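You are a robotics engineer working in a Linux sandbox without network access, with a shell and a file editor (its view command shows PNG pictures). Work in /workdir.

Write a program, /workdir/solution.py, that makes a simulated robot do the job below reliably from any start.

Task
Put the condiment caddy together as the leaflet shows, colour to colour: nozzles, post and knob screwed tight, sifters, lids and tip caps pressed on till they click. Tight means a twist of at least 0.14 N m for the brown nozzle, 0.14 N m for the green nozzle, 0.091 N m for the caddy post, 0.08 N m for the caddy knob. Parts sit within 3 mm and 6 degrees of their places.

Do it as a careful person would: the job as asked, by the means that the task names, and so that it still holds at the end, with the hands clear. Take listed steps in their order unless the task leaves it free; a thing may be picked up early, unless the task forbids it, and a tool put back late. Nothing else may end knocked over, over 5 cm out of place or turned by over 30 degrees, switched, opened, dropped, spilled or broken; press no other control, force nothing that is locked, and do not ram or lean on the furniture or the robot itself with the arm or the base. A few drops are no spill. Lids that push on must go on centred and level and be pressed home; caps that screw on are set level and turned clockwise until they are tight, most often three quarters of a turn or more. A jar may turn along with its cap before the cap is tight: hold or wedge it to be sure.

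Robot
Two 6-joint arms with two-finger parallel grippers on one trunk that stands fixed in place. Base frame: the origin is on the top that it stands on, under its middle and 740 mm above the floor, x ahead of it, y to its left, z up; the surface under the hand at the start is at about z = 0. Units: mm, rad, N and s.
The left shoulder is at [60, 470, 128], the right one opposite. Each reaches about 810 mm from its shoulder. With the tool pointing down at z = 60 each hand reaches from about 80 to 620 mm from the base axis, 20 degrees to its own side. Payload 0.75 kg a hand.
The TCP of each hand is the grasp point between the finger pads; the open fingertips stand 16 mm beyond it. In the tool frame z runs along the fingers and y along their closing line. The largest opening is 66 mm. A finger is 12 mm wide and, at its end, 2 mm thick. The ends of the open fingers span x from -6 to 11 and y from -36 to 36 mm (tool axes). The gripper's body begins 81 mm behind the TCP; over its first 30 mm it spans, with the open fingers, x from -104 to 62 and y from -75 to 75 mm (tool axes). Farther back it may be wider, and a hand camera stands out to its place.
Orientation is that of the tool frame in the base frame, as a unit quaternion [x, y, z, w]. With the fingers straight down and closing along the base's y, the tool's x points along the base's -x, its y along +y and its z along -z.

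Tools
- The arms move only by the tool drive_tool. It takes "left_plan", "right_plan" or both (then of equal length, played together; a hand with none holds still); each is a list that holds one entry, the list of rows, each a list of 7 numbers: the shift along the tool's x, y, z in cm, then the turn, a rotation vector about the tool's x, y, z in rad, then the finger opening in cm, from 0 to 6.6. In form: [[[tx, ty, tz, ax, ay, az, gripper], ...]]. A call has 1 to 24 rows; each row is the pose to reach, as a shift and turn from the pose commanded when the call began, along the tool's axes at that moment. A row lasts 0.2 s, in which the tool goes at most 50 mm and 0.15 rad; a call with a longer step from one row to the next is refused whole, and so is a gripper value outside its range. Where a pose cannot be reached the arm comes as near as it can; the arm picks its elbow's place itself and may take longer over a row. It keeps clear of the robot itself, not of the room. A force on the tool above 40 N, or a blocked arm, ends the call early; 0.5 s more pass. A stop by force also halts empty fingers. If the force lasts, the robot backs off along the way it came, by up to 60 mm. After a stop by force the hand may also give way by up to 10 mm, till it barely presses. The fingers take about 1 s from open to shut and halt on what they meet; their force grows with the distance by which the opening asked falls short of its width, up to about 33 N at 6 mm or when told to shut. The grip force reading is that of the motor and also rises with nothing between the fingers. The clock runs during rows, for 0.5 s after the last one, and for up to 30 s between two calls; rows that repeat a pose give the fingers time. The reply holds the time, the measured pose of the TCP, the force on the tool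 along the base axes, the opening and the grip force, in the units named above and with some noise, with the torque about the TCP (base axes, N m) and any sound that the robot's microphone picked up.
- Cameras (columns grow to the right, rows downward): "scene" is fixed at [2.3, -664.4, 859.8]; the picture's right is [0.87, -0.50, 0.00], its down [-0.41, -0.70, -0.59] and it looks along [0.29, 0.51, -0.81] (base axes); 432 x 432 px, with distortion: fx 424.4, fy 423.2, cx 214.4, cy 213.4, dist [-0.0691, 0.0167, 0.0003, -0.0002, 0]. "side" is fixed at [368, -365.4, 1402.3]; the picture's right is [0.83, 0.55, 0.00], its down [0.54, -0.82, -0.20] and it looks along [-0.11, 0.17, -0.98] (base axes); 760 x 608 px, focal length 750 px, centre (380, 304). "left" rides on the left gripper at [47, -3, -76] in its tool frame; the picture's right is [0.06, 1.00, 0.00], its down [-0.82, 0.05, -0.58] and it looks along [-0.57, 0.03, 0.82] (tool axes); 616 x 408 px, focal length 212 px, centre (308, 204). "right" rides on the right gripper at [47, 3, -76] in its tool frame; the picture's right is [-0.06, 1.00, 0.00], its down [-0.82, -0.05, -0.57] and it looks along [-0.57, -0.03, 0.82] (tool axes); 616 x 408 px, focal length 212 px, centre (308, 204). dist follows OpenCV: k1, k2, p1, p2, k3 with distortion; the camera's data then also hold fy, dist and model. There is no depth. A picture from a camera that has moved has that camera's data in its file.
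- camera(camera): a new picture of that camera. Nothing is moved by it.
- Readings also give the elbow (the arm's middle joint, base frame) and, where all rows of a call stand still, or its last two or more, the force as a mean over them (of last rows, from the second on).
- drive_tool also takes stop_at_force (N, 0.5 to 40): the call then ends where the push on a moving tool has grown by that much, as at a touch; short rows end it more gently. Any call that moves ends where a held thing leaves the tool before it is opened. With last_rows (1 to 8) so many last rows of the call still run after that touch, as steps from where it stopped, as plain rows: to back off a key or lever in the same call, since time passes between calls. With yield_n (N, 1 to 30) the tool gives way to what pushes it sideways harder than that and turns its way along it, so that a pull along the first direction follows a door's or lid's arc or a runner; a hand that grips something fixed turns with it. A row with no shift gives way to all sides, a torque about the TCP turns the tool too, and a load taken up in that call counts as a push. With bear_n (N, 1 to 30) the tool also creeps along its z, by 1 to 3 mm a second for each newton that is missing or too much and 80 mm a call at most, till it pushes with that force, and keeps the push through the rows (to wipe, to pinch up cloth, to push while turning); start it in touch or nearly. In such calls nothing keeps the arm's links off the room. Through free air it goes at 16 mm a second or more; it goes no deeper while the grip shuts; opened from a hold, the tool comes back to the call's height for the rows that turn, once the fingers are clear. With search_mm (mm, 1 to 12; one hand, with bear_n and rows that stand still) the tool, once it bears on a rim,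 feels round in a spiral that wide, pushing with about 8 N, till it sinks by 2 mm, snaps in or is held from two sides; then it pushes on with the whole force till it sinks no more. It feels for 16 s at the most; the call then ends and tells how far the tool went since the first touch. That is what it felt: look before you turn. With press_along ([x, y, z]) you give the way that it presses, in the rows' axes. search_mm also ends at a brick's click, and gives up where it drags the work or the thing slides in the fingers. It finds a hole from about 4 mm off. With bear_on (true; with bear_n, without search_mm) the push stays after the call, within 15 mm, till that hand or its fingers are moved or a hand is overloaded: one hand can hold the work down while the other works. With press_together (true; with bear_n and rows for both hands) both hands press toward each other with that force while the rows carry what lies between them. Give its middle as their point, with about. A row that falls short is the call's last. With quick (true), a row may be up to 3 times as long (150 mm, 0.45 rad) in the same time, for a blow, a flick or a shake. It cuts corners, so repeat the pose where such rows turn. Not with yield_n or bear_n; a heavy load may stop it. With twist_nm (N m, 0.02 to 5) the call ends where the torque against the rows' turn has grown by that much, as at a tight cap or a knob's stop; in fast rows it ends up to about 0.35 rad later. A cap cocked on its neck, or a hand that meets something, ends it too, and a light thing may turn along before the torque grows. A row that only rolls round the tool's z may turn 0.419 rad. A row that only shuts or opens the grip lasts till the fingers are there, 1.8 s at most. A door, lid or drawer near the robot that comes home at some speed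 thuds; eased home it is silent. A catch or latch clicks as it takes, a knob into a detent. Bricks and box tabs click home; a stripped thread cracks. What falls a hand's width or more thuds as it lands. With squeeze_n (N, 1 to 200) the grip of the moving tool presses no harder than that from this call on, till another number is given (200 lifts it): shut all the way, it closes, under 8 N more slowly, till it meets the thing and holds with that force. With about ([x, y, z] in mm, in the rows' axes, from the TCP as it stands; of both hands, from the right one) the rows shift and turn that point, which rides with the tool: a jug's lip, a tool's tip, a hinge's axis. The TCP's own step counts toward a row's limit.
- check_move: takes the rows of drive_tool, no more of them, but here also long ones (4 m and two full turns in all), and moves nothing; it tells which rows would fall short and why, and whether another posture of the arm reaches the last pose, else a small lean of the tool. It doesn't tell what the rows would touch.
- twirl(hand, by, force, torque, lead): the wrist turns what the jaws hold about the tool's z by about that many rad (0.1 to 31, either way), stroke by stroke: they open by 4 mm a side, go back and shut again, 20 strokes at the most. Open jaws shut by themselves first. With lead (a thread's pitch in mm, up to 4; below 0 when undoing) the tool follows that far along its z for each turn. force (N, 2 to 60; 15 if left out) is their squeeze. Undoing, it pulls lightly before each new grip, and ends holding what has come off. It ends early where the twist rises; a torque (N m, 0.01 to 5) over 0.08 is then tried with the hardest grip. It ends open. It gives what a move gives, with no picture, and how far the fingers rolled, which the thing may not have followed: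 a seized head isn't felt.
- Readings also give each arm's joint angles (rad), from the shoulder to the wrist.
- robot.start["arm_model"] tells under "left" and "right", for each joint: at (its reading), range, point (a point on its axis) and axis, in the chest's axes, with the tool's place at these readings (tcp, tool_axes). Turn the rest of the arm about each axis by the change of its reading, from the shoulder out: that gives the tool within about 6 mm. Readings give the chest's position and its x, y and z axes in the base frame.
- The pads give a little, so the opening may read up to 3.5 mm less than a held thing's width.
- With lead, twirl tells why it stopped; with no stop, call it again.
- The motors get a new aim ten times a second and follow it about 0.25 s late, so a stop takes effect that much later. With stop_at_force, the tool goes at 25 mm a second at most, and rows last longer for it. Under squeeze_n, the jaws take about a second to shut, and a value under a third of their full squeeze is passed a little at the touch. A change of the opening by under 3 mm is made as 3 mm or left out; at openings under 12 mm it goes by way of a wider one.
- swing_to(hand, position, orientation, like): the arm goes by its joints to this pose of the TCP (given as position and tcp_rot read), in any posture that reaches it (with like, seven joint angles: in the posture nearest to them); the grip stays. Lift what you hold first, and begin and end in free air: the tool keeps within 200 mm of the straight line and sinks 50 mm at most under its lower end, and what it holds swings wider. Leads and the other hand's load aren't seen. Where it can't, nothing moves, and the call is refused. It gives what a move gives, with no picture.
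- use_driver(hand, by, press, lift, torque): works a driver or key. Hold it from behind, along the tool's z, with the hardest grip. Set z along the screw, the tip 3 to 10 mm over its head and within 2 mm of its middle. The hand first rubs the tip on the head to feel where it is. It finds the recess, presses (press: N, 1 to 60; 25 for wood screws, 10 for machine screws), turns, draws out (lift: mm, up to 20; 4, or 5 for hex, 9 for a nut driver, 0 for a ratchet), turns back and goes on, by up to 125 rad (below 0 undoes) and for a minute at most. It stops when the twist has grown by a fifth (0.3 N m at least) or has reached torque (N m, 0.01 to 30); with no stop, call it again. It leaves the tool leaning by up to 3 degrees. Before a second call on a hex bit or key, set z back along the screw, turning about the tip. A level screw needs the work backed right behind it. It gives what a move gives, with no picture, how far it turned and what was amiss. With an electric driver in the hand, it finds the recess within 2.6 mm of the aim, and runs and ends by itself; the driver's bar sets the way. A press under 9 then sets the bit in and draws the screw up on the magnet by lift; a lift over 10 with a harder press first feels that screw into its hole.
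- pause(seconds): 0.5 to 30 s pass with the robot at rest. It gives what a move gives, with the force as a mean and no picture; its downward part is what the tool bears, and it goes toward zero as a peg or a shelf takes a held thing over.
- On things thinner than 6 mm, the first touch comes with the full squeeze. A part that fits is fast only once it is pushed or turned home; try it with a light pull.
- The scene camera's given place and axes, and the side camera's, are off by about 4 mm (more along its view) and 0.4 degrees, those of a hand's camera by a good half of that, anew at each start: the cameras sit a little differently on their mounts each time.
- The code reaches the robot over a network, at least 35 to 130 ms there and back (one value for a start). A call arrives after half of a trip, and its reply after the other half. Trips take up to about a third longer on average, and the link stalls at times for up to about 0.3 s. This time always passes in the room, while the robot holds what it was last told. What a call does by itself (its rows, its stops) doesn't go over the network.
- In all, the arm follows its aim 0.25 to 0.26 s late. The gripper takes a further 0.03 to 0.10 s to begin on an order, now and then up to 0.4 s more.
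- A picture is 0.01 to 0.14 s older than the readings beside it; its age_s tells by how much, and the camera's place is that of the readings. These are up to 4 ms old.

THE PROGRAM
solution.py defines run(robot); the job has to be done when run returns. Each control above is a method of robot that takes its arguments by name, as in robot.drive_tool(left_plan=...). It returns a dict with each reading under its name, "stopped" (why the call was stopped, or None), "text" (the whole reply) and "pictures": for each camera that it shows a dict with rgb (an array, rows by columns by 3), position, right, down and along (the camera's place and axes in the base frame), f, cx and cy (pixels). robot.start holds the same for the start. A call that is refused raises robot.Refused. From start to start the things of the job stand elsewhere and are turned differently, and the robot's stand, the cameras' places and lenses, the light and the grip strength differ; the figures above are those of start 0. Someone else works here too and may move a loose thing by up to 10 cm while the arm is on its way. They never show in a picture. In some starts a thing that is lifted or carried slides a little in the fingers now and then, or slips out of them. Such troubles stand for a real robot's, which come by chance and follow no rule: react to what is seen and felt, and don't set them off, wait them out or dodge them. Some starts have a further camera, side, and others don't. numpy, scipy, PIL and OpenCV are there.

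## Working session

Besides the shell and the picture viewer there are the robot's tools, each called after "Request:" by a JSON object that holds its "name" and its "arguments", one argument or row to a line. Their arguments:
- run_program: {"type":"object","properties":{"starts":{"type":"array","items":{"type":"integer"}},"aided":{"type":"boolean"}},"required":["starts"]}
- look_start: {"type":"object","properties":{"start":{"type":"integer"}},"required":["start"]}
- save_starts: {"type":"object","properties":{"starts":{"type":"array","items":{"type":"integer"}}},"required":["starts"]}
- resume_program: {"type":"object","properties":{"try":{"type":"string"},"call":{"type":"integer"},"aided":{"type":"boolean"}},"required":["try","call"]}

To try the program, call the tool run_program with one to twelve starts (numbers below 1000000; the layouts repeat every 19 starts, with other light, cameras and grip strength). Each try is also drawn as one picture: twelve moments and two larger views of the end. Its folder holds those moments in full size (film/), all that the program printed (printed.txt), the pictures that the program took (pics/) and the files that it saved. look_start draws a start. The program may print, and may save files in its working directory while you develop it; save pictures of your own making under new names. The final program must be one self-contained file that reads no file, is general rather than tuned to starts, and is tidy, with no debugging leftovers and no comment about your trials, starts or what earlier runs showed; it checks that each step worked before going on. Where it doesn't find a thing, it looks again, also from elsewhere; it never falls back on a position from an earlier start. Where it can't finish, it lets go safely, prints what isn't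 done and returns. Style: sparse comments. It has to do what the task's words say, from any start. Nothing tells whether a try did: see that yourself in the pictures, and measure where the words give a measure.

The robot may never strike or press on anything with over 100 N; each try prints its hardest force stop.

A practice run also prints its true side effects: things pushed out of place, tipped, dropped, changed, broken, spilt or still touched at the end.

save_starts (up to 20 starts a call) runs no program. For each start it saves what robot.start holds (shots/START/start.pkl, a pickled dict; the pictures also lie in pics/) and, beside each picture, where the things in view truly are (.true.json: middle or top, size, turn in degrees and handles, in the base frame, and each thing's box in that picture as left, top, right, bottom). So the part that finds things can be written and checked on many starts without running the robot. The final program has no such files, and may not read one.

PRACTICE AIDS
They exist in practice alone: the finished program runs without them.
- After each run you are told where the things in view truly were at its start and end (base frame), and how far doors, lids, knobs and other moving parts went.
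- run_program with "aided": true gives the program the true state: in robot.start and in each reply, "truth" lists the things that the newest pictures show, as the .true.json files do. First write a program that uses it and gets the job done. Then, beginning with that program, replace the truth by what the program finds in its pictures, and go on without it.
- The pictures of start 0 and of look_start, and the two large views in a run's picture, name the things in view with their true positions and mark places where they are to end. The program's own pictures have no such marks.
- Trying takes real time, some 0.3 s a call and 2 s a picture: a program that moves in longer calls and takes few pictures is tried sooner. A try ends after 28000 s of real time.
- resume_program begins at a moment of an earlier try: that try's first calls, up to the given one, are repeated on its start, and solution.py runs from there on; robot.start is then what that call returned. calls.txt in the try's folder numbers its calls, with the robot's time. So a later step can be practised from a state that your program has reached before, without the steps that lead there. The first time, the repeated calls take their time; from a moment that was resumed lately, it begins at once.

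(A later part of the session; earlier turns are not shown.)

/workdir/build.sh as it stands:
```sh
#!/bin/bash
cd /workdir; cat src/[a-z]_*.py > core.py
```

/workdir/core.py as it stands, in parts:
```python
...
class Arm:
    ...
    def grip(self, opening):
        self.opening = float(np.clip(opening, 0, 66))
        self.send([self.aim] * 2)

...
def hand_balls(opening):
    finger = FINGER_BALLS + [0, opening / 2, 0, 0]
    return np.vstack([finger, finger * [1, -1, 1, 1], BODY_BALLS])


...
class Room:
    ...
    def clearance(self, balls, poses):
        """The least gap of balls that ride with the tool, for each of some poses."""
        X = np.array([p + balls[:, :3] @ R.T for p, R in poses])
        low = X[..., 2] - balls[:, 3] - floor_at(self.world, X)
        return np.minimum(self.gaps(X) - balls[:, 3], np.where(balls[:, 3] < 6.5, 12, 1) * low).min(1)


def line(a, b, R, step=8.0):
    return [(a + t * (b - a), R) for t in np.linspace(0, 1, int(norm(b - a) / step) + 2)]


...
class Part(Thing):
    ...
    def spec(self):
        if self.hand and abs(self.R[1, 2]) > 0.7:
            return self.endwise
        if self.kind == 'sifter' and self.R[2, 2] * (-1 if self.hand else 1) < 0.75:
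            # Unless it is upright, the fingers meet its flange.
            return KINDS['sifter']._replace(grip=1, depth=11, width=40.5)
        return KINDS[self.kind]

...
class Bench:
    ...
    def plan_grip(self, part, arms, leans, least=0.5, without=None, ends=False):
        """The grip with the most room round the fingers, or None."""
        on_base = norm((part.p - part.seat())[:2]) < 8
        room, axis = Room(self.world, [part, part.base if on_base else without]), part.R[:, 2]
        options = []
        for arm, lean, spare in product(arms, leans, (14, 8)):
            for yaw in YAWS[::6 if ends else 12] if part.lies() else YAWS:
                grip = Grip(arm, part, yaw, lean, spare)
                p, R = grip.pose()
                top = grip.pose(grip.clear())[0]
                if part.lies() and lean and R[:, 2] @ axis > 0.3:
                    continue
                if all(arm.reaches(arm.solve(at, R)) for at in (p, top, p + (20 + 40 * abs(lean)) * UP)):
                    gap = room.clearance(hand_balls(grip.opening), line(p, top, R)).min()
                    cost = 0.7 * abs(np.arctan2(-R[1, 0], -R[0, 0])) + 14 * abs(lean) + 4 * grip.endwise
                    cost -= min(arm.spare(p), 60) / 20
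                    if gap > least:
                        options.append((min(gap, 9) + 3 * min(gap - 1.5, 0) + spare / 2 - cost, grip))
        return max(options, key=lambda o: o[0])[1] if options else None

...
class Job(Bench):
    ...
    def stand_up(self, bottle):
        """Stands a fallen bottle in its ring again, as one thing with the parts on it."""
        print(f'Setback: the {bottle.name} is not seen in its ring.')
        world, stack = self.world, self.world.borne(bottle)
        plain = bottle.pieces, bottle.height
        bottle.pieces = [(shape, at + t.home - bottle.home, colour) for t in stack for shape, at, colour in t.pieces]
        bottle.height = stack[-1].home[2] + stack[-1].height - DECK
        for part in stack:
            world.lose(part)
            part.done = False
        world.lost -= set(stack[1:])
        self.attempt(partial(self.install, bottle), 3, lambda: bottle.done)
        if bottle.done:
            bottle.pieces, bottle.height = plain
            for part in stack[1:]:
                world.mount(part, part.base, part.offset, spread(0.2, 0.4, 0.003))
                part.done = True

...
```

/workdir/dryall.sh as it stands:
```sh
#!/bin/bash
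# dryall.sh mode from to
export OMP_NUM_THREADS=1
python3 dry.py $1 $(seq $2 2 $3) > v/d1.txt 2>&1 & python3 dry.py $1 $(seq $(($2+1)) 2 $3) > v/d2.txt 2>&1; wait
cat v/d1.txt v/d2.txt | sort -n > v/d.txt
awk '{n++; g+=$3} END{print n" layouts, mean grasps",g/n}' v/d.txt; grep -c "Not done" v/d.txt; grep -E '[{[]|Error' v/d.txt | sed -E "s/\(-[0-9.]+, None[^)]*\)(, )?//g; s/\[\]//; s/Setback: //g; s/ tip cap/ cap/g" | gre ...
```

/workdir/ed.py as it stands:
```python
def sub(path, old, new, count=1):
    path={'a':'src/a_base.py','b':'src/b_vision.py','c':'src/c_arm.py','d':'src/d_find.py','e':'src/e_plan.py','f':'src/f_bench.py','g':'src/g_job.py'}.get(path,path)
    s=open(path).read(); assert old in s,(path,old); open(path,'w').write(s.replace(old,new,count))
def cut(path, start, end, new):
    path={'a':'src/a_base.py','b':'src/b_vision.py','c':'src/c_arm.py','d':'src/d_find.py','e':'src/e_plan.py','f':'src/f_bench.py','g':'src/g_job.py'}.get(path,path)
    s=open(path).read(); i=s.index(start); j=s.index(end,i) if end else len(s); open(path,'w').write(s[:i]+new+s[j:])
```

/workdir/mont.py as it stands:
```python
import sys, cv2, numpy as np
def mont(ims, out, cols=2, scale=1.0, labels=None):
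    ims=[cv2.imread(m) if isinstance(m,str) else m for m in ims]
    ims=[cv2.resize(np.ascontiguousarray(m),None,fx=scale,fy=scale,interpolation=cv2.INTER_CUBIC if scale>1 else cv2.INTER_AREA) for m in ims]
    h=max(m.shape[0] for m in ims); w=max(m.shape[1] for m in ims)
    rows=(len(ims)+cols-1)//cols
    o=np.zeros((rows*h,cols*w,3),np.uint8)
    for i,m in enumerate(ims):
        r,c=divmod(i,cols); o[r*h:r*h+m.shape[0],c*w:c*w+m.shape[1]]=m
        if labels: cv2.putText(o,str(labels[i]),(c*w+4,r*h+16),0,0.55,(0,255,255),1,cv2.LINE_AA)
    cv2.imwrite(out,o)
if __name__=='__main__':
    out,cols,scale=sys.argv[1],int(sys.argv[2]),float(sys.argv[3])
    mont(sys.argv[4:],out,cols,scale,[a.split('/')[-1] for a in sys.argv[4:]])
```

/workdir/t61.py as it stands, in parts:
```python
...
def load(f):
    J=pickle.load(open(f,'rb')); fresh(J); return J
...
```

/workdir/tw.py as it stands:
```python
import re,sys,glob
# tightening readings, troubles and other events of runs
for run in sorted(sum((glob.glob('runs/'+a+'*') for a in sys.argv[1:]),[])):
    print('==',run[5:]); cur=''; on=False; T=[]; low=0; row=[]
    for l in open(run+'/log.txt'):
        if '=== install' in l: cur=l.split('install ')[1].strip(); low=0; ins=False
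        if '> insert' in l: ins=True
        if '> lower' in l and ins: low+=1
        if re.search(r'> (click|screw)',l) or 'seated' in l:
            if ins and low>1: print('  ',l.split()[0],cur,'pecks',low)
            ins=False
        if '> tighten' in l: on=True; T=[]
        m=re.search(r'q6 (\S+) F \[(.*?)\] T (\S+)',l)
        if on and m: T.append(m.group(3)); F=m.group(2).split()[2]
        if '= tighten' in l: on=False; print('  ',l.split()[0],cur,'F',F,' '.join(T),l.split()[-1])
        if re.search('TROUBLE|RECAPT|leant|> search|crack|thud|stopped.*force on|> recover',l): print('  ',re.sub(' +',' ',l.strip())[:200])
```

```bash
cd /workdir && head -c 600 runs/041_start98/calls.txt; echo; grep -n -i "camera" runs/041_start98/calls.txt | sed -n '60,110p' | awk '{print $1,$2,$3,$4,$5}' | cut -c1-50 | paste - - - - | head -20; python3 - <<'E'
import json,glob
for f in glob.glob('/workdir/shots/3/pics/*.true.json'):
    d=json.load(open(f)); d=d if isinstance(d,list) else d.get('things',d)
    print([(t['name'],t['centre']) for t in d if 'lid' in t['name']])
E
```

```text
1 2.6 s drive_tool
2 4.2 s drive_tool
3 4.2 s camera
4 5.7 s drive_tool
5 5.7 s camera
6 8.5 s drive_tool
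7 8.6 s camera
8 11.0 s drive_tool
9 11.1 s camera
10 13.5 s drive_tool
11 13.6 s camera
12 16.0 s drive_tool
13 18.4 s drive_tool
14 18.4 s camera
15 21.2 s drive_tool
16 21.5 s camera
17 24.1 s drive_tool
18 24.2 s camera
19 26.6 s drive_tool
20 26.6 s camera
21 29.1 s drive_tool
22 29.1 s camera
23 43.7 s drive_tool
24 43.8 s camera
25 44.7 s drive_tool
26 44.7 s camera
27 46.6 s drive_tool
28 48.0 s drive_tool
29 49.3 s drive_tool
30 49.4 s camera
31 54.3 s drive_tool
32 54.4 s camera

238:238 303.2 s camera 	241:241 308.5 s camera 	243:243 309.4 s camera 	247:247 313.3 s camera 
249:249 316.8 s camera 	260:260 327.8 s camera 	263:263 335.0 s camera 	265:265 336.0 s camera 
270:270 340.9 s camera 	272:272 343.9 s camera 	274:274 345.4 s camera 	292:292 364.1 s camera 
294:294 366.3 s camera 	296:296 367.7 s camera 	300:300 371.8 s camera 	302:302 375.6 s camera 
304:304 377.1 s camera 	322:322 395.8 s camera 	325:325 401.5 s camera 	327:327 402.8 s camera 
333:333 408.6 s camera 	335:335 413.2 s camera 	345:345 423.4 s camera 	348:348 430.7 s camera 
350:350 431.6 s camera 	354:354 436.2 s camera 	356:356 439.5 s camera 	358:358 441.0 s camera 
376:376 459.0 s camera 	378:378 463.4 s camera 	380:380 464.3 s camera 	390:390 481.2 s camera 
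392:392 484.3 s camera 	394:394 489.4 s camera 	397:397 498.6 s camera 	399:399 499.7 s camera 
406:406 506.6 s camera 	408:408 512.3 s camera 	410:410 513.8 s camera 	426:426 530.5 s camera 
428:428 536.0 s camera 	430:430 537.8 s camera 	434:434 542.4 s camera 	436:436 548.2 s camera 
438:438 549.7 s camera 	454:454 566.4 s camera 	457:457 572.3 s camera 	459:459 573.6 s camera 
463:463 578.0 s camera 	465:465 582.6 s camera 	476:476 593.6 s camera 	
[('blue shaker lid', [331.0, 90.0, 14.0]), ('grey shaker lid', [376.0, -295.0, 14.0]), ('red shaker lid', [259.0, -295.0, 14.0])]
[('blue shaker lid', [331.0, 90.0, 14.0]), ('grey shaker lid', [376.0, -295.0, 14.0]), ('red shaker lid', [259.0, -295.0, 14.0])]
[('blue shaker lid', [331.0, 90.0, 14.0]), ('grey shaker lid', [376.0, -295.0, 14.0]), ('red shaker lid', [259.0, -295.0, 14.0])]
[('blue shaker lid', [331.0, 90.0, 14.0]), ('grey shaker lid', [376.0, -295.0, 14.0]), ('red shaker lid', [259.0, -295.0, 14.0])]
```

```bash
cd /workdir && P=runs/041_start98/pics; ls $P | grep png | awk -F_ '$1>=350 && $1<=440' | tr '\n' ' '; python3 mont.py v/a.png 4 0.62 $(ls $P/*.png | awk -F'[/_]' '$5>=356 && $5<=428'| head -12)
```

```text
361_right.png 364_left.png 366_left.png 372_left.png 374_left.png 385_left.png 388_right.png 390_right.png 394_right.png 397_right.png 399_right.png 417_right.png 420_right.png 422_right.png 432_right.png 434_right.png 437_right.png 440_right.png 
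```

View /workdir/v/a.png

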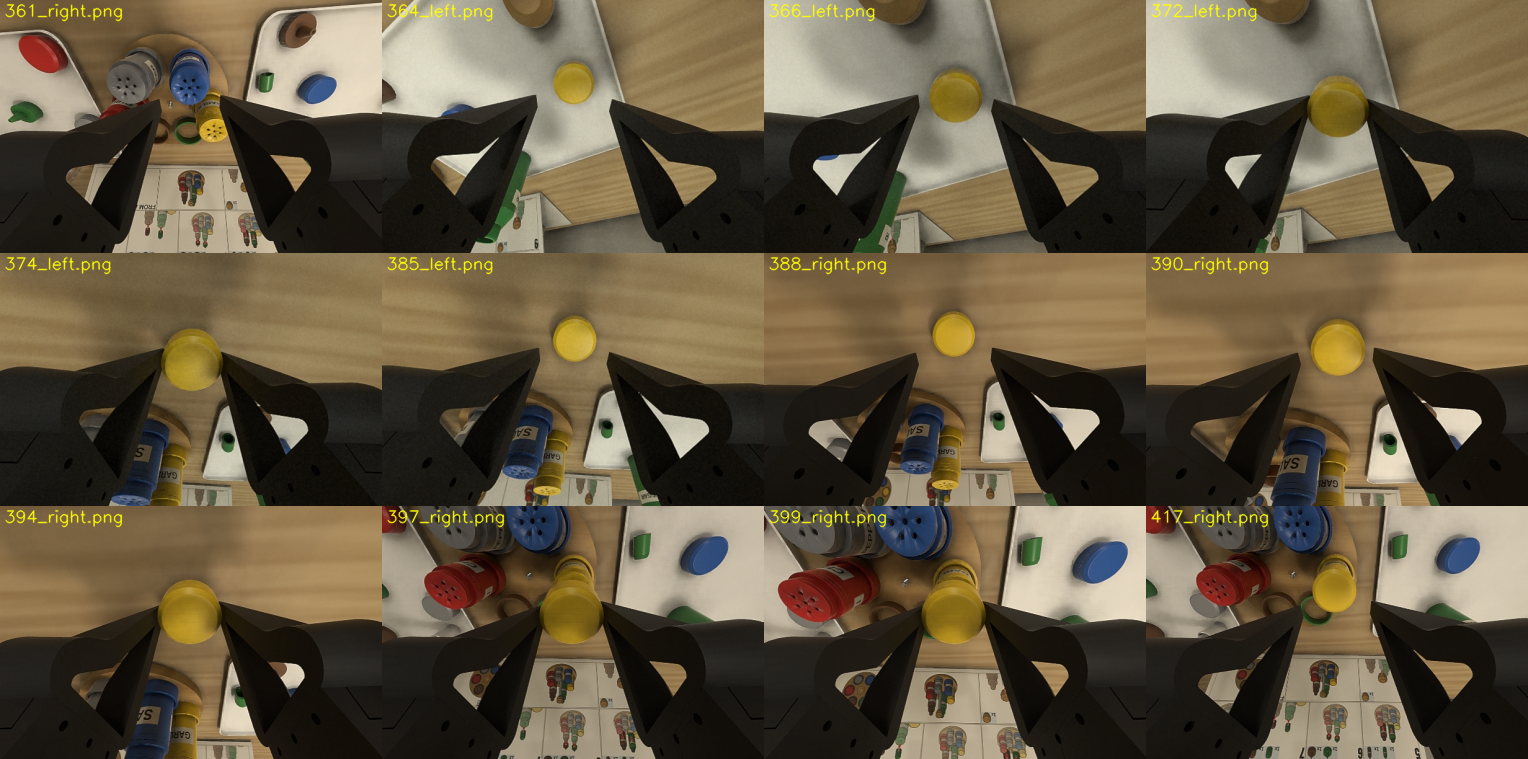

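```bash
cd /workdir && P=runs/041_start98/pics; python3 mont.py v/a.png 4 0.62 $(ls $P/*.png | awk -F'[/_]' '$5>=420 && $5<=470'| head -8)
```

```text
(no output)
```

View /workdir/v/a.png

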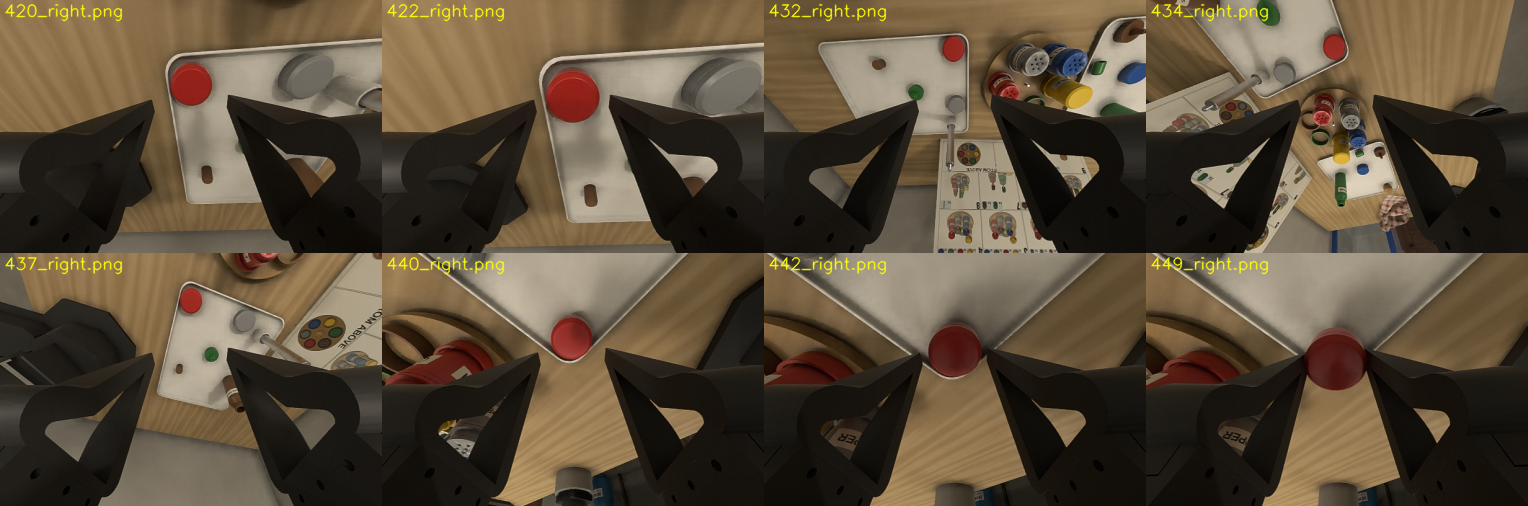

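```bash
cd /workdir && python3 - <<'E'
from ed import *
sub('f',"""                    gap = room.clearance(hand_balls(grip.opening), line(p, top, R)).min()
""","""                    gap = min(room.clearance(hand_balls(grip.opening), line(p, top, R)).min(),
                              room.clearance(hand_balls(grip.spec.width), [(p, R)])[0] + 1)
""")
E
./build.sh; ./dryall.sh s 0 18; grep -n "clearing_grip\|lift" dev.py | head; cat devsol.py
```

```text
19 layouts, mean grasps 28.7895
0
3 grasps 30  ['green cap/end']   11s
4 grasps 29   [0.31]  10s
12 grasps 32  ['green cap/end', 'brown cap/end']   13s
13 grasps 31  ['brown cap/end']   13s
45:    for n in 'search adopt clearing_grip good_grip grasp lift lower withdraw set_down'.split(): trace(Bench,n)
import sys; sys.path.insert(0,'/workdir')
import dev
def run(robot): dev.go(robot)
```

```bash
cd /workdir && cp devsol.py solution.py && python3 -c "print([(s,s%19) for s in (202,193,203,200)])"
```

```text
[(202, 12), (193, 3), (203, 13), (200, 10)]
```

Request:
{"name": "run_program", "arguments": {
  "starts": [202,193,203,200]
}}

```text
start 202: the program ran to its end; ended at 1329 s after 1058 calls; force stops 0; side effects: none; picture: runs/042_start202/film.png
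truly, at the start (base frame, mm): condiment caddy middle [341.0, -147.0, 16.0], turned -91.0 degrees; blue salt shaker middle [424.0, 240.0, 38.0], turned -102.0 degrees; grey pepper shaker middle [424.0, -380.0, 38.0], turned -78.0 degrees; brown soy sauce cruet middle [424.0, -450.0, 59.0], turned -114.0 degrees; red chilli shaker middle [386.0, 167.0, 38.0], turned -171.0 degrees; yellow garlic shaker middle [350.0, -520.0, 38.0], turned -78.0 degrees; green vinegar cruet middle [424.0, 100.0, 59.0], turned -66.0 degrees; blue sifter middle [279.0, -415.0, 11.0], turned -28.0 degrees; blue shaker lid middle [269.0, 83.0, 14.0], turned 179.0 degrees; grey sifter middle [295.0, 171.0, 11.0], turned -20.0 degrees; grey shaker lid middle [350.0, -310.0, 14.0], turned 90.0 degrees; brown nozzle middle [290.0, 28.0, 22.0], turned 104.0 degrees; brown tip cap middle [428.0, -279.0, 13.0], turned -178.0 degrees; red sifter middle [350.0, -450.0, 11.0], turned 90.0 degrees; red shaker lid middle [276.0, -310.0, 14.0], turned 90.0 degrees; yellow sifter middle [350.0, 100.0, 11.0], turned 90.0 degrees
truly, at the end (base frame, mm): condiment caddy middle [341.0, -148.0, 16.0], turned -91.0 degrees; blue salt shaker middle [290.0, -117.0, 50.0], turned -57.0 degrees; grey pepper shaker middle [289.0, -177.0, 50.0], turned -18.0 degrees; brown soy sauce cruet middle [393.0, -179.0, 71.0], turned -127.0 degrees; red chilli shaker middle [339.0, -209.0, 50.0], turned -142.0 degrees; yellow garlic shaker middle [341.0, -88.0, 50.0], turned -79.0 degrees; green vinegar cruet middle [393.0, -119.0, 71.0], turned -150.0 degrees; blue shaker lid middle [290.0, -117.0, 87.0], turned -107.0 degrees; grey sifter middle [289.0, -177.0, 81.0], turned -21.0 degrees; grey shaker lid middle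 [289.0, -177.0, 87.0], turned 135.0 degrees; brown nozzle middle [393.0, -179.0, 132.0], turned 36.0 degrees; brown tip cap middle [393.0, -179.0, 142.0], turned -75.0 degrees; red sifter middle [339.0, -209.0, 81.0], turned 104.0 degrees; red shaker lid middle [339.0, -209.0, 87.0], turned 119.0 degrees; yellow sifter middle [341.0, -88.0, 81.0], turned 105.0 degrees; yellow shaker lid middle [341.0, -88.0, 87.0], turned 119.0 degrees
missing after survey []
yellow shaker seated; calls 22-47 t 69 off [-0.6  0.7  0.1]
red shaker seated; calls 47-93 t 125 off [0.5 0.3 0. ]
grey shaker seated; calls 93-118 t 158 off [0.8 0.  0.1]
blue shaker seated; calls 118-164 t 214 off [-0.1 -0.1  0. ]
yellow sifter seated; calls 164-215 t 272 off [ 0.1 -0.   0.1]
red sifter seated; calls 215-249 t 309 off [-0.  -0.1 -0. ]
grey sifter seated; calls 249-306 t 373 off [0.2 0.  0.2]
blue sifter seated; calls 306-338 t 406 off [0.2 0.  0.3]
yellow lid seated; calls 338-388 t 465 off [ 0.3 -0.   0.4]
red lid seated; calls 388-416 t 494 off [0.1 0.  0.2]
grey lid seated; calls 416-445 t 524 off [ 0.1 -0.   0.4]
blue lid seated; calls 445-473 t 555 off [0.1 0.1 0.1]
green cruet seated; calls 473-522 t 617 off [-0.6 -1.1  0. ]
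brown cruet seated; calls 522-547 t 648 off [0.5 0.4 0. ]
green nozzle seated; calls 547-612 t 731 off [-0.1  0.1  0.2]
brown nozzle seated; calls 612-674 t 812 off [-0.   0.1  0.2]
green tip cap seated; calls 674-747 t 904 off [0.1 0.1 0.1]
brown tip cap seated; calls 747-835 t 1012 off [ 0.  -0.   0.1]
post seated; calls 837-913 t 1123 off [-0. -0. -0.]
knob seated; calls 913-1055 t 1323 off [-0.  -0.   0.3]
The caddy is put together.
cpu 77

start 193: the program ran to its end; ended at 1370 s after 1056 calls; force stops 0; side effects: none; picture: runs/042_start193/film.png
truly, at the start (base frame, mm): condiment caddy middle [338.0, -138.0, 16.0], turned -95.0 degrees; blue salt shaker middle [424.0, 240.0, 38.0], turned -102.0 degrees; grey pepper shaker middle [424.0, -380.0, 38.0], turned -78.0 degrees; brown soy sauce cruet middle [424.0, -450.0, 59.0], turned -114.0 degrees; red chilli shaker middle [375.0, 171.0, 38.0], turned 91.0 degrees; yellow garlic shaker middle [350.0, -520.0, 38.0], turned -78.0 degrees; green vinegar cruet middle [424.0, 100.0, 59.0], turned -66.0 degrees; blue sifter middle [276.0, -380.0, 11.0], turned 90.0 degrees; blue shaker lid middle [331.0, 90.0, 14.0], turned 18.0 degrees; grey sifter middle [276.0, 170.0, 11.0], turned 90.0 degrees; grey shaker lid middle [376.0, -295.0, 14.0], turned 162.0 degrees; brown nozzle middle [254.0, 30.0, 22.0], turned -169.0 degrees; brown tip cap middle [276.0, -450.0, 17.0], turned 90.0 degrees; red sifter middle [350.0, -450.0, 11.0], turned 90.0 degrees; red shaker lid middle [259.0, -295.0, 14.0], turned -25.0 degrees; yellow sifter middle [401.0, 18.0, 11.0], turned -53.0 degrees
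truly, at the end (base frame, mm): condiment caddy middle [337.0, -139.0, 16.0], turned -96.0 degrees; blue salt shaker middle [289.0, -104.0, 50.0], turned -58.0 degrees; grey pepper shaker middle [283.0, -164.0, 50.0], turned -19.0 degrees; brown soy sauce cruet middle [386.0, -174.0, 71.0], turned -153.0 degrees; red chilli shaker middle [331.0, -199.0, 50.0], turned 105.0 degrees; yellow garlic shaker middle [344.0, -79.0, 50.0], turned -79.0 degrees; green vinegar cruet middle [392.0, -115.0, 71.0], turned -155.0 degrees; blue shaker lid middle [289.0, -104.0, 87.0], turned 92.0 degrees; grey sifter middle [283.0, -164.0, 81.0], turned 89.0 degrees; grey shaker lid middle [283.0, -164.0, 87.0], turned 42.0 degrees; brown nozzle middle [386.0, -174.0, 132.0], turned -69.0 degrees; brown tip cap middle [386.0, -174.0, 142.0], turned 90.0 degrees; red sifter middle [331.0, -199.0, 81.0], turned 103.0 degrees; red shaker lid middle [331.0, -199.0, 87.0], turned -161.0 degrees; yellow sifter middle [344.0, -79.0, 81.0], turned 6.0 degrees; yellow shaker lid middle [344.0, -79.0, 87.0], turned 120.0 degrees
missing after survey []
yellow shaker seated; calls 22-51 t 74 off [0.4 0.9 0.1]
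red shaker seated; calls 51-101 t 136 off [0.  1.1 0. ]
grey shaker seated; calls 101-128 t 170 off [1.  0.1 0.1]
blue shaker seated; calls 128-178 t 233 off [-0.6  0.4  0.1]
yellow sifter seated; calls 178-209 t 270 off [ 0.2 -0.   0.2]
red sifter seated; calls 209-242 t 308 off [-0.1 -0.1 -0.1]
grey sifter seated; calls 242-296 t 373 off [ 0.2 -0.   0.2]
blue sifter seated; calls 296-326 t 407 off [-0.1 -0.2  0. ]
yellow lid seated; calls 326-379 t 472 off [ 0.3 -0.   0.5]
red lid seated; calls 379-432 t 536 off [ 0.  -0.   0.2]
grey lid seated; calls 432-462 t 578 off [ 0.  -0.   0.3]
blue lid seated; calls 462-519 t 646 off [0.  0.1 0.1]
green cruet seated; calls 519-569 t 714 off [0.4 0.5 0. ]
brown cruet seated; calls 569-595 t 746 off [0.5 0.3 0. ]
green nozzle seated; calls 595-663 t 836 off [-0.1  0.   0.2]
brown nozzle seated; calls 663-724 t 914 off [-0.   0.1  0.2]
green tip cap seated; calls 724-795 t 1009 off [ 0.  -0.1  0.1]
brown tip cap seated; calls 795-821 t 1039 off [0.1 0.  0.1]
post seated; calls 823-913 t 1166 off [-0. -0. -0.]
knob seated; calls 913-1052 t 1360 off [-0.1  0.   0.2]
The caddy is put together.
cpu 67

start 203: the program ran to its end; ended at 1391 s after 1049 calls; force stops 0; side effects: none; picture: runs/042_start203/film.png
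truly, at the start (base frame, mm): condiment caddy middle [373.0, -148.0, 16.0], turned -90.0 degrees; blue salt shaker middle [424.0, 240.0, 38.0], turned -102.0 degrees; grey pepper shaker middle [424.0, -380.0, 38.0], turned -78.0 degrees; brown soy sauce cruet middle [431.0, -458.0, 59.0], turned 112.0 degrees; red chilli shaker middle [415.0, 169.0, 38.0], turned -113.0 degrees; yellow garlic shaker middle [350.0, -520.0, 38.0], turned -78.0 degrees; green vinegar cruet middle [424.0, 100.0, 59.0], turned -66.0 degrees; blue sifter middle [276.0, -380.0, 11.0], turned 90.0 degrees; blue shaker lid middle [291.0, 107.0, 14.0], turned 84.0 degrees; grey sifter middle [347.0, 20.0, 11.0], turned -89.0 degrees; grey shaker lid middle [350.0, -310.0, 14.0], turned 90.0 degrees; brown nozzle middle [322.0, 168.0, 22.0], turned 15.0 degrees; brown tip cap middle [255.0, -423.0, 13.0], turned -96.0 degrees; red sifter middle [350.0, -450.0, 11.0], turned 90.0 degrees; red shaker lid middle [276.0, -310.0, 14.0], turned 90.0 degrees; yellow sifter middle [350.0, 100.0, 11.0], turned 90.0 degrees
truly, at the end (base frame, mm): condiment caddy middle [372.0, -149.0, 16.0], turned -90.0 degrees; blue salt shaker middle [319.0, -119.0, 50.0], turned -58.0 degrees; grey pepper shaker middle [319.0, -179.0, 50.0], turned -34.0 degrees; brown soy sauce cruet middle [423.0, -180.0, 71.0], turned 103.0 degrees; red chilli shaker middle [371.0, -209.0, 50.0], turned -52.0 degrees; yellow garlic shaker middle [372.0, -88.0, 50.0], turned -78.0 degrees; green vinegar cruet middle [424.0, -120.0, 71.0], turned -154.0 degrees; blue sifter middle [319.0, -119.0, 81.0], turned 74.0 degrees; blue shaker lid middle [319.0, -119.0, 87.0], turned 129.0 degrees; grey sifter middle [319.0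, -179.0, 81.0], turned -29.0 degrees; grey shaker lid middle [319.0, -179.0, 87.0], turned 134.0 degrees; brown nozzle middle [423.0, -180.0, 132.0], turned -55.0 degrees; brown tip cap middle [423.0, -180.0, 142.0], turned -59.0 degrees; red sifter middle [371.0, -209.0, 81.0], turned 75.0 degrees; red shaker lid middle [371.0, -209.0, 87.0], turned 119.0 degrees; yellow sifter middle [372.0, -88.0, 81.0], turned 74.0 degrees
missing after survey []
yellow shaker seated; calls 22-47 t 71 off [-1.   0.   0.1]
red shaker seated; calls 47-97 t 135 off [0.5 0.6 0. ]
grey shaker seated; calls 97-121 t 169 off [-0.2 -0.2  0.1]
blue shaker seated; calls 121-172 t 234 off [0.8 0.4 0. ]
yellow sifter seated; calls 172-227 t 300 off [ 0.2 -0.   0.2]
red sifter seated; calls 227-257 t 335 off [-0.1 -0.2 -0.1]
grey sifter seated; calls 257-287 t 370 off [ 0.2 -0.   0.2]
blue sifter seated; calls 287-317 t 403 off [-0.2 -0.2 -0.1]
yellow lid seated; calls 317-369 t 466 off [0.  0.  0.4]
red lid seated; calls 369-400 t 501 off [-0.1 -0.1  0.2]
grey lid seated; calls 400-432 t 537 off [ 0.1 -0.   0.4]
blue lid seated; calls 432-484 t 600 off [-0.1  0.2  0.2]
green cruet seated; calls 484-534 t 668 off [-0.6  0.6  0. ]
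brown cruet seated; calls 534-558 t 699 off [0.5 0.4 0. ]
green nozzle seated; calls 558-625 t 789 off [-0.1  0.   0.1]
brown nozzle seated; calls 625-714 t 911 off [-0.   0.   0.2]
green tip cap seated; calls 714-764 t 981 off [ 0.  -0.1  0.1]
brown tip cap seated; calls 764-841 t 1084 off [ 0.1 -0.1  0.1]
post seated; calls 843-913 t 1194 off [ 0. -0. -0.]
knob seated; calls 913-1045 t 1381 off [-0.   0.   0.2]
The caddy is put together.
cpu 68

start 200: the program ran to its end; ended at 1286 s after 989 calls; force stops 0; side effects: none; picture: runs/042_start200/film.png
truly, at the start (base frame, mm): condiment caddy middle [292.0, 7.0, 16.0], turned -82.0 degrees; blue salt shaker middle [424.0, 390.0, 38.0], turned -102.0 degrees; grey pepper shaker middle [421.0, -217.0, 38.0], turned 0.0 degrees; brown soy sauce cruet middle [424.0, -300.0, 59.0], turned -114.0 degrees; red chilli shaker middle [396.0, 320.0, 38.0], turned -3.0 degrees; yellow garlic shaker middle [350.0, -370.0, 38.0], turned -78.0 degrees; green vinegar cruet middle [420.0, 185.0, 59.0], turned 136.0 degrees; blue sifter middle [276.0, -230.0, 11.0], turned 90.0 degrees; blue shaker lid middle [276.0, 250.0, 14.0], turned 90.0 degrees; grey sifter middle [276.0, 320.0, 11.0], turned 90.0 degrees; grey shaker lid middle [362.0, -151.0, 14.0], turned 24.0 degrees; brown nozzle middle [297.0, 167.0, 22.0], turned 103.0 degrees; brown tip cap middle [281.0, -284.0, 13.0], turned -82.0 degrees; red sifter middle [350.0, -300.0, 11.0], turned 90.0 degrees; red shaker lid middle [276.0, -160.0, 14.0], turned 90.0 degrees; yellow sifter middle [350.0, 250.0, 11.0], turned 90.0 degrees
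truly, at the end (base frame, mm): condiment caddy middle [288.0, 9.0, 16.0], turned -87.0 degrees; blue salt shaker middle [235.0, 36.0, 50.0], turned -46.0 degrees; grey pepper shaker middle [237.0, -24.0, 50.0], turned 61.0 degrees; brown soy sauce cruet middle [341.0, -19.0, 71.0], turned -143.0 degrees; red chilli shaker middle [292.0, -51.0, 50.0], turned -4.0 degrees; yellow garlic shaker middle [285.0, 69.0, 50.0], turned -76.0 degrees; green vinegar cruet middle [338.0, 40.0, 71.0], turned 51.0 degrees; blue shaker lid middle [235.0, 36.0, 87.0], turned 130.0 degrees; grey sifter middle [237.0, -24.0, 81.0], turned 85.0 degrees; grey shaker lid middle [237.0, -24.0, 87.0], turned 64.0 degrees; brown nozzle middle [341.0, -19.0, 132.0], turned -49.0 degrees; brown tip cap middle [341.0, -19.0, 142.0], turned -64.0 degrees; red sifter middle [292.0, -51.0, 81.0], turned 101.0 degrees; red shaker lid middle [292.0, -51.0, 87.0], turned 116.0 degrees; yellow sifter middle [285.0, 69.0, 81.0], turned 85.0 degrees; yellow shaker lid middle [285.0, 69.0, 87.0], turned 116.0 degrees
missing after survey []
yellow shaker seated; calls 22-68 t 98 off [ 0.1 -0.4  0.1]
red shaker seated; calls 68-126 t 180 off [-0.2  0.8  0. ]
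grey shaker seated; calls 126-152 t 216 off [-1.  -0.5  0.1]
blue shaker seated; calls 152-179 t 250 off [ 0.3 -0.3  0. ]
yellow sifter seated; calls 179-209 t 283 off [ 0.1 -0.   0.2]
red sifter seated; calls 209-240 t 318 off [-0.1 -0.2 -0.1]
grey sifter seated; calls 240-277 t 360 off [0.2 0.  0.2]
blue sifter seated; calls 277-307 t 394 off [-0.1 -0.2 -0.1]
yellow lid seated; calls 307-337 t 428 off [0.2 0.  0.3]
red lid seated; calls 337-371 t 464 off [ 0.2 -0.3  0.4]
grey lid seated; calls 371-400 t 502 off [ 0.3 -0.1  0.4]
blue lid seated; calls 400-429 t 536 off [-0.1  0.2  0.2]
green cruet seated; calls 429-454 t 565 off [-0.2 -1.   0. ]
brown cruet seated; calls 454-484 t 604 off [-0.1  0.8  0. ]
green nozzle seated; calls 484-574 t 720 off [0.  0.1 0.2]
brown nozzle seated; calls 574-666 t 844 off [-0.1  0.1  0.2]
green tip cap seated; calls 666-738 t 929 off [0.1 0.  0.1]
brown tip cap seated; calls 738-792 t 994 off [ 0.1 -0.1  0.1]
post seated; calls 799-876 t 1121 off [ 0. -0. -0.]
knob seated; calls 876-982 t 1274 off [-0.  -0.   0.2]
The caddy is put together.
cpu 65
```

```bash
cd /workdir; export OMP_NUM_THREADS=1; python3 endv.py 042; python3 tw.py 042 | cut -c1-220; cat endv.py; awk '/=== install brown tip cap/{f=1} /=== install post/{f=0} f' runs/042_start202/log.txt | grep -E '> (grasp|set_down|insert|search)|= (grasp|clearing)|in hand|LOOK' | cut -c1-170 | head -50
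```

```text
== 042_start193
   51 yellow shaker pecks 2
   101 red shaker pecks 2
   128 grey shaker pecks 2
   178 blue shaker pecks 2
   306 385.2 RECAPTURED blue shaker 0.6643555014728892 [ 283.3 -106.6 16.2] -> [ 283.6 -107.6 16.2]
   432 536.4 RECAPTURED red lid 0.8496988261717379 [ 325.5 -202.4 77.3] -> [ 327.4 -202.5 77.6]
   462 578.1 RECAPTURED grey lid 0.7552559030206829 [ 276.4 -166.5 77.6] -> [ 278.5 -167.6 77.9]
   569 green cruet pecks 2
   595 brown cruet pecks 2
   658 green nozzle F 26.9 0.23 0.25 0.3 True
   719 brown nozzle F 27.2 0.21 0.15 0.29 0.29 True
   756 961.7 RECAPTURED caddy 0.8191398981762249 [ 332.5 -141.9 -0. ] -> [ 334.2 -145.8 -0. ]
   779 991.8 RECAPTURED caddy 0.5350153521994108 [ 334.1 -145.5 -0.1] -> [ 332.7 -141.9 -0.1]
   908 post F 11.3 0.19 0.21 True
   972 knob pecks 2
   1047 knob F 8.5 0.17 0.21 True
== 042_start200
   68 yellow shaker pecks 2
   93 131.1 > search red shaker
   126 red shaker pecks 2
   152 grey shaker pecks 2
   179 blue shaker pecks 2
   222 298.8 RECAPTURED red shaker 0.5581765339647186 [300.6 -53.7 16.2] -> [301. -53. 16.2]
   364 red lid pecks 2
   454 green cruet pecks 2
   484 brown cruet pecks 2
   569 green nozzle F 30. 0.27 0.27 True
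   661 brown nozzle F 31.6 0.21 0.26 0.22 0.27 True
   871 post F 7. 0.18 0.01 0.21 0.23 True
   876 1120.8 RECAPTURED caddy 0.5715043958407366 [292.9 3.8 -0.1] -> [291.8 5.4 -0.1]
   923 1187.1 RECAPTURED caddy 0.5599882406321823 [292.5 5.7 -0. ] -> [289.8 6.8 -0. ]
   977 knob F 12.2 0.21 0.19 True
== 042_start202
   47 yellow shaker pecks 2
   93 red shaker pecks 2
   118 grey shaker pecks 2
   164 blue shaker pecks 2
   522 green cruet pecks 2
   547 brown cruet pecks 2
   607 green nozzle F 30.5 0.29 0.24 0.31 True
   669 brown nozzle F 27.4 0.2 0.3 0.32 True
   908 post F 9.3 0.23 0.23 True
   916 1128.2 > search knob
   983 knob pecks 4
   1050 knob F 9.5 0.18 0.22 True
== 042_start203
   47 yellow shaker pecks 2
   97 red shaker pecks 2
   121 grey shaker pecks 2
   172 blue shaker pecks 2
   369 466.5 RECAPTURED yellow lid 0.8055513280751999 [369.8 -92.3 77.3] -> [372. -91.9 77.8]
   424 grey lid pecks 2
   534 green cruet pecks 2
   558 brown cruet pecks 2
   603 762.0 RECAPTURED green nozzle 0.778082597890994 [ 424.8 -121.7 114.4] -> [ 422.9 -123.5 114.7]
   620 green nozzle F 30.9 0.24 0.32 0.31 True
   709 brown nozzle F 28.8 0.24 0.3 0.38 True
   786 1010.6 RECAPTURED caddy 0.7987752994976193 [ 371.3 -152.8 -0.1] -> [ 372.4 -154.6 -0.1]
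   908 post F 9.9 0.21 0.21 True
   1040 knob F 7. 0.21 0.43 True
import cv2,glob,numpy as np,sys
ims=[]
for r in sorted(sum((glob.glob('runs/'+a+'*') for a in sys.argv[1:]),[])):
    im=cv2.imread(sorted(glob.glob(r+'/film/*'))[-1]); h,w=im.shape[:2]
    hsv=cv2.cvtColor(im,cv2.COLOR_BGR2HSV); g=((hsv[...,0]>38)&(hsv[...,0]<85)&(hsv[...,1]>90)&(hsv[...,2]>50)).astype(np.float32)
    g=cv2.GaussianBlur(g,(0,0),5); y,x=np.unravel_index(g.argmax(),g.shape)
    c=cv2.resize(cv2.getRectSubPix(im,(110,110),(float(x+8),float(y+10))),None,fx=3,fy=3,interpolation=cv2.INTER_CUBIC); cv2.putText(c,r[5:],(3,14),0,.5,(255,255,255)); ims.append(c)
while len(ims)%4: ims.append(0*ims[0])
cv2.imwrite('v/a.png',np.vstack([np.hstack(ims[i:i+4]) for i in range(0,len(ims),4)]))
 747  903.8 = clearing_grip Grip(right,post,yaw 0.00,lean 0.00,open 28)
 747  903.8 > grasp Grip(right,post,yaw 0.00,lean 0.00,open 28)
 749  906.5   LOOK {'caddy': 0.55, 'brown tip cap': 0.71, 'green cruet': 0.51, 'green nozzle': 0.71, 'socket': 0.7, 'brown cruet': 0.62, 'brown nozzle': 0.74, 'post': 0.7
 751  907.5   LOOK {'caddy': 0.54, 'green cruet': 0.46, 'brown nozzle': 0.73, 'brown tip cap': 0.76, 'brown cruet': 0.56, 'socket': 0.67, 'post': 0.74}
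 753  911.3 = grasp True
 755  913.0   LOOK {'caddy': 0.53, 'brown nozzle': 0.71, 'brown cruet': 0.57, 'brown tip cap': 0.75, 'socket': 0.8}
 755  913.0   in hand post 0.62 [ -0.8   0.  118.6] -> [ -0.7   0.5 118.5] axis [ 0.2 -0. ] -> [ 0.1 -0.2]
 755  913.0 > set_down right
 757  918.6   LOOK {'caddy': 0.47, 'yellow lid': 0.78, 'grey lid': 0.83, 'blue lid': 0.78, 'brown nozzle': 0.72, 'green cruet': 0.61, 'green nozzle': 0.87, 'green tip cap
 767  929.6     LOOK {'caddy': 0.54, 'yellow lid': 0.84, 'blue lid': 0.69, 'grey lid': 0.84, 'brown nozzle': 0.87, 'blue shaker': 0.56, 'green nozzle': 0.82, 'green cruet
 767  929.6 = clearing_grip Grip(right,brown tip cap,yaw -1.57,lean 0.00,open 38.5)
 767  929.6 > grasp Grip(right,brown tip cap,yaw -1.57,lean 0.00,open 38.5)
 769  934.5   LOOK {'caddy': 0.6, 'red shaker': 0.57, 'socket': 0.64, 'brown tip cap': 0.86}
 771  935.9   LOOK {'caddy': 0.51, 'socket': 0.62, 'brown tip cap': 0.89}
 773  938.9 = grasp True
 775  940.2   LOOK {'caddy': 0.55, 'socket': 0.57}
 775  940.2   in hand brown tip cap 0.8 [  4.5 -12.5   9. ] -> [  4.2 -12.5   8.7] axis [-0.  57.3] -> [-0.  57.3]
 775  940.2 > set_down right
 777  945.5   LOOK {}
 787  955.4     LOOK {'brown tip cap': 0.86}
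 787  955.4 > grasp Grip(right,brown tip cap,yaw -3.14,lean 0.79,open 31.5)
 789  958.9   LOOK {'socket': 0.61, 'brown tip cap': 0.9}
 791  962.6   LOOK {'brown tip cap': 0.82}
 793  965.3 = grasp True
 795  966.7   LOOK {}
 795  966.7   in hand brown tip cap 0.85 [-6.3  0.  21.2] -> [-7.6  0.1 20.4] axis [40.6 -0. ] -> [40.4 -0. ]
 795  966.7 > set_down right
 797  972.0   LOOK {'socket': 0.43}
 808  982.7     LOOK {'socket': 0.5, 'brown tip cap': 0.76}
 808  982.7 > grasp Grip(right,brown tip cap,yaw 0.00,lean 0.00,open 31.5)
 810  986.9   LOOK {'caddy': 0.13, 'brown tip cap': 0.76}
 813  988.8   LOOK {'brown tip cap': 0.77}
 815  991.8 = grasp True
 817  993.2   LOOK {}
 817  993.2   in hand brown tip cap 0.83 [ 1.7  0.  18.8] -> [ 2.3  0.  19. ] axis [ 0.2 -0. ] -> [ 0. -0.]
 817  993.2 > insert right brown tip cap
 819  996.4   LOOK {'caddy': 0.57, 'yellow lid': 0.78, 'red lid': 0.74, 'yellow shaker': 0.27, 'brown nozzle': 0.63, 'red shaker': 0.79, 'brown cruet': 0.55, 'green nozzl
 821  997.9   LOOK {'caddy': 0.55, 'yellow lid': 0.84, 'red lid': 0.73, 'yellow shaker': 0.25, 'brown nozzle': 0.62, 'red shaker': 0.71, 'green nozzle': 0.7, 'green cruet
 835 1012.2   LOOK {'caddy': 0.56, 'socket': 0.5, 'yellow lid': 0.79, 'red lid': 0.8, 'yellow shaker': 0.27, 'red shaker': 0.87, 'green nozzle': 0.67, 'green cruet': 0.71
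 837 1013.9   LOOK {'caddy': 0.5, 'yellow lid': 0.83, 'grey lid': 0.78, 'red lid': 0.8, 'blue lid': 0.75, 'grey shaker': 0.74, 'yellow shaker': 0.63, 'socket': 0.44, 'gre
```

View /workdir/v/a.png

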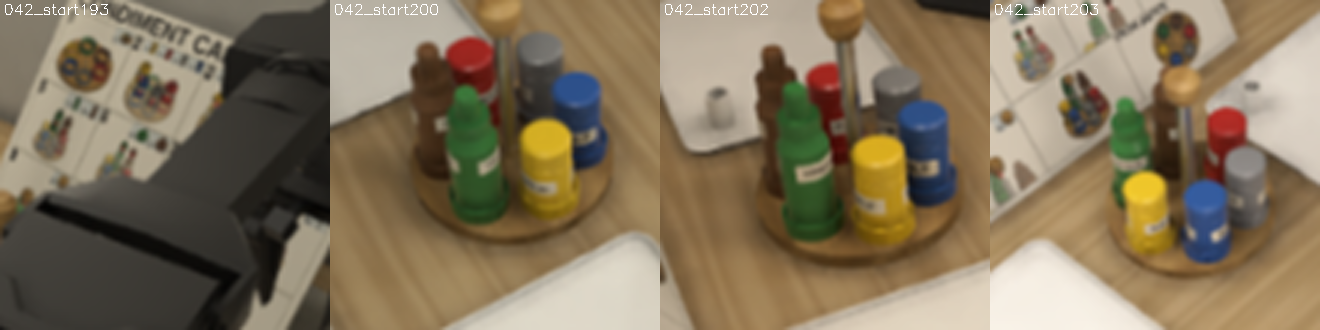

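```bash
cd /workdir && python3 mont.py v/a.png 2 1 $(ls runs/042_start193/pics/*.png | sort -V | tail -2); for r in runs/02[2-9]* runs/03[0-4]* runs/04*; do s=$(grep -h -E "Setback|Not done|Stopped" $r/printed.txt | grep -v "dropped" | sed 's/Setback: //' | sort | uniq -c | tr -s ' ' | tr '\n' ';' | cut -c1-200); n=$(wc -l < $r/calls.txt); [ $n -gt 600 ] && echo "${r#runs/} $n $(grep -c '> search' $r/log.txt 2>/dev/null) $s"; done
```

```text
023_start0 1191 8  1 Not done: post, knob.;
023_start15 2260 8  1 Not done: green tip cap, post, knob.;
023_start5 1828 16  1 Not done: brown nozzle, green tip cap, brown tip cap, post, knob.;
023_start7 1062 13  1 Not done: brown cruet, brown nozzle, green tip cap, brown tip cap, post, knob.;
025_start21 1014 5  1 Not done: post, knob.; 3 no hand can get at the post.; 2 the post did not go onto its base.;
025_start42 1178 9  1 the fingers did not close on the blue sifter.; 3 the fingers did not close on the grey sifter.; 2 the fingers did not close on the red sifter.; 2 the fingers did not close on the yellow sifter.;
025_start65 1360 38  1 Not done: post, knob.; 4 the post could not be stood up within reach.; 1 the post did not go onto its base.;
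025_start85 1014 0 
031_start24 1078 5  1 Not done: brown nozzle, brown tip cap.; 5 the brown nozzle was not found.;
031_start49 1177 3  1 the left arm was stopped: stopped in row 5 (left hand): the held thing left the tool; the commanded pose is now the measured one.; 1 the right arm was stopped: stopped in row 5 (right hand): the he
031_start54 1008 0 
031_start74 1026 0 
032_start32 686 15  1 the post could not be stood up within reach.; 2 the post was not found.; 3 the seat of the knob is out of reach.;
034_start101 1104 1 
034_start102 1089 1  1 the fingers did not close on the brown nozzle.;
034_start109 1025 0 
034_start113 2570 59  1 Not done: red shaker, blue shaker, yellow sifter, red sifter, grey sifter, blue sifter, yellow lid, red lid, grey lid, blue lid, knob.; 1 no hand can get at the grey sifter.; 5 the blue shaker was 
040_start1007 1046 1 
040_start1058 1079 0 
040_start1065 950 0  2 no clear way for the left arm.;
040_start113 1065 0 
041_start105 1096   1 there is no room to set the brown nozzle down.;
041_start107 1021   1 Not done: brown tip cap.; 5 no hand can get at the brown tip cap.;
041_start110 1084  
041_start98 996   1 the fingers did not close on the red lid.;
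042_start193 1056 0 
042_start200 989 1 
042_start202 1058 1 
042_start203 1049 0 
```

View /workdir/v/a.png

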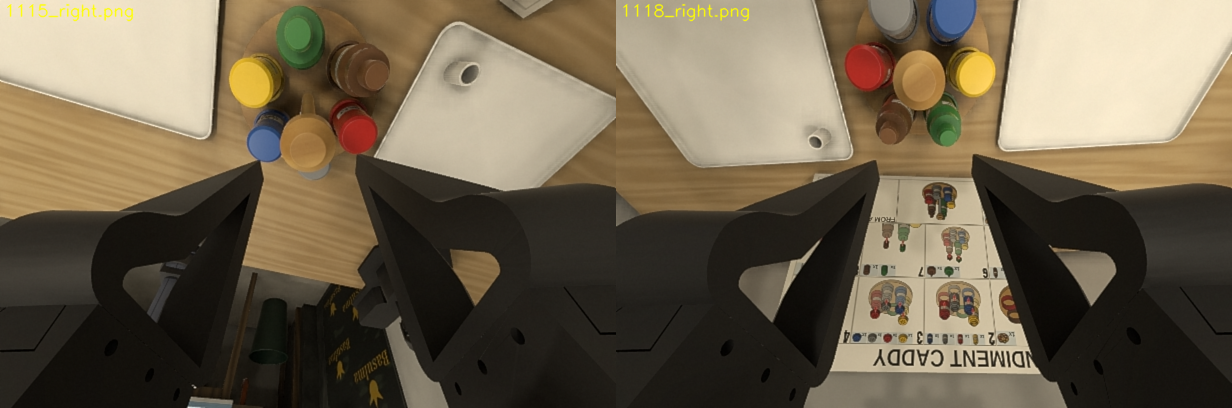

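```bash
cd /workdir && for r in $(grep -l "left the tool\|has slipped out" runs/*/log.txt); do echo == $r; grep -n -B4 "left the tool" $r | grep -E " [lr] [0-9]+ \[|install|> " | grep -v TROUBLE | cut -c1-135 | head -12; done 2>/dev/null | head -70; for r in runs/033*; do echo $r; grep -v "seated\|truth" $r/printed.txt | cut -c1-120 | tr '\n' ';'; echo; done
```

```text
== runs/031_start49/log.txt
851- 521  649.0   in hand brown cruet 0.74 [ 1.7 -0.  69.8] -> [ 1.9  0.  69.5] axis [0.3 0. ] -> [0.4 0. ]
852- 521  649.0 > set_down right
853- 521  649.0   > good_grip brown cruet
855: 522  652.0   r 20 [ 339.1 -219.9  123.6] tilt [-0.  0.] q6 0.26 F [-1.2 -1.2 -0.6] T -0.03 w 0.0  stopped in row 5 (right hand): t
1276- 816 1057.2   l 3 [168.9  26.5  44.7] tilt [ 0.  -0.8] q6 -1.38 F [-0.3  0.4 -1.9] T 0.06 w 17.4  stops so far: 1, the hardest at 
1278- 817 1057.2   in hand green tip cap 0.9 [ 3.  0. 21.] -> [ 3.2  0.  21. ] axis [ 0. -0.] -> [ 0. -0.]
1279- 817 1057.2 > insert left green tip cap
1280: 818 1059.0   l 16 [168.3  25.7 147.8] tilt [ 0.  -0.9] q6 -1.38 F [ 0.7  0.3 -1.5] T 0.04 w 0.0  stops so far: 1, the hardest at 
== runs/033_start67/log.txt
runs/033_start32
missing after survey [];dropped post 48 [];Setback: dropped.;Setback: no clear way for the right arm.;cpu 51;
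runs/033_start33
missing after survey [];dropped brown nozzle 34 [];Setback: dropped.;Setback: no hand can get at the brown nozzle.;Setback: no hand can get at the brown nozzle.;FAILED brown nozzle;cpu 24;
runs/033_start48
missing after survey [];Traceback (most recent call last):;  File "/workdir/dev.py", line 91, in go;    if callable(only): return only(J);                              ~~~~^^^;  File "/workdir/drop.py", line 40, in exp;    if how: J.attempt(partial(drop,J,part,*how),1);            ~~~~~~~~~^^^^^^^^^^^^^^^^^^^^^^^^^^^^^;  File "/workdir/core.py", line 2005, in attempt;    return step();  File "/workdir/drop.py", line 28, in drop;    arm.grip(60); arm.send([arm.aim]*8); print('dropped',part.name,round(gap),arm.sounds[-1:]); J.look(arm); show(part.n;                                                                         ^^^;UnboundLocalError: cannot access local variable 'gap' where it is not associated with a value;cpu 18;
runs/033_start67
missing after survey [];dropped blue lid -5 [];Setback: dropped.;Setback: the fingers did not close on the yellow sifter.;dropped grey lid -5 [];Setback: dropped.;dropped red lid -5 [];Setback: dropped.;Setback: the grey sifter has slipped out.;dropped knob -11 [];Setback: dropped.;Setback: the fingers did not close on the red sifter.;dropped yellow lid -5 [];Traceback (most recent call last):;  File "/workdir/dev.py", line 91, in go;    if callable(only): return only(J);                              ~~~~^^^;  File "/workdir/drop.py", line 40, in exp;    if how: J.attempt(partial(drop,J,part,*how),1);            ~~~~~~~~~^^^^^^^^^^^^^^^^^^^^^^^^^^^^^;  File "/workdir/core.py", line 2005, in attempt;    return step();  File "/workdir/drop.py", line 28, in drop;    arm.grip(60); arm.send([arm.aim]*8); print('dropped',part.name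,round(gap),arm.sounds[-1:]); J.look(arm); show(part.n;                                                                                                ~~~~~~^^^^^;  File "/workdir/dev.py", line 58, in look2;    Q=look(J,arm,focus); log('LOOK',{t.name:round(float(q),2) for t,q in Q.items() if q is not None and t.kind!='tray'});  File "/workdir/drop.py", line 34, in look2;    if dev.G['robot'].n>cap: raise Enough;                             ^^^^^^^^^^^^;drop.Enough;cpu 105;
```

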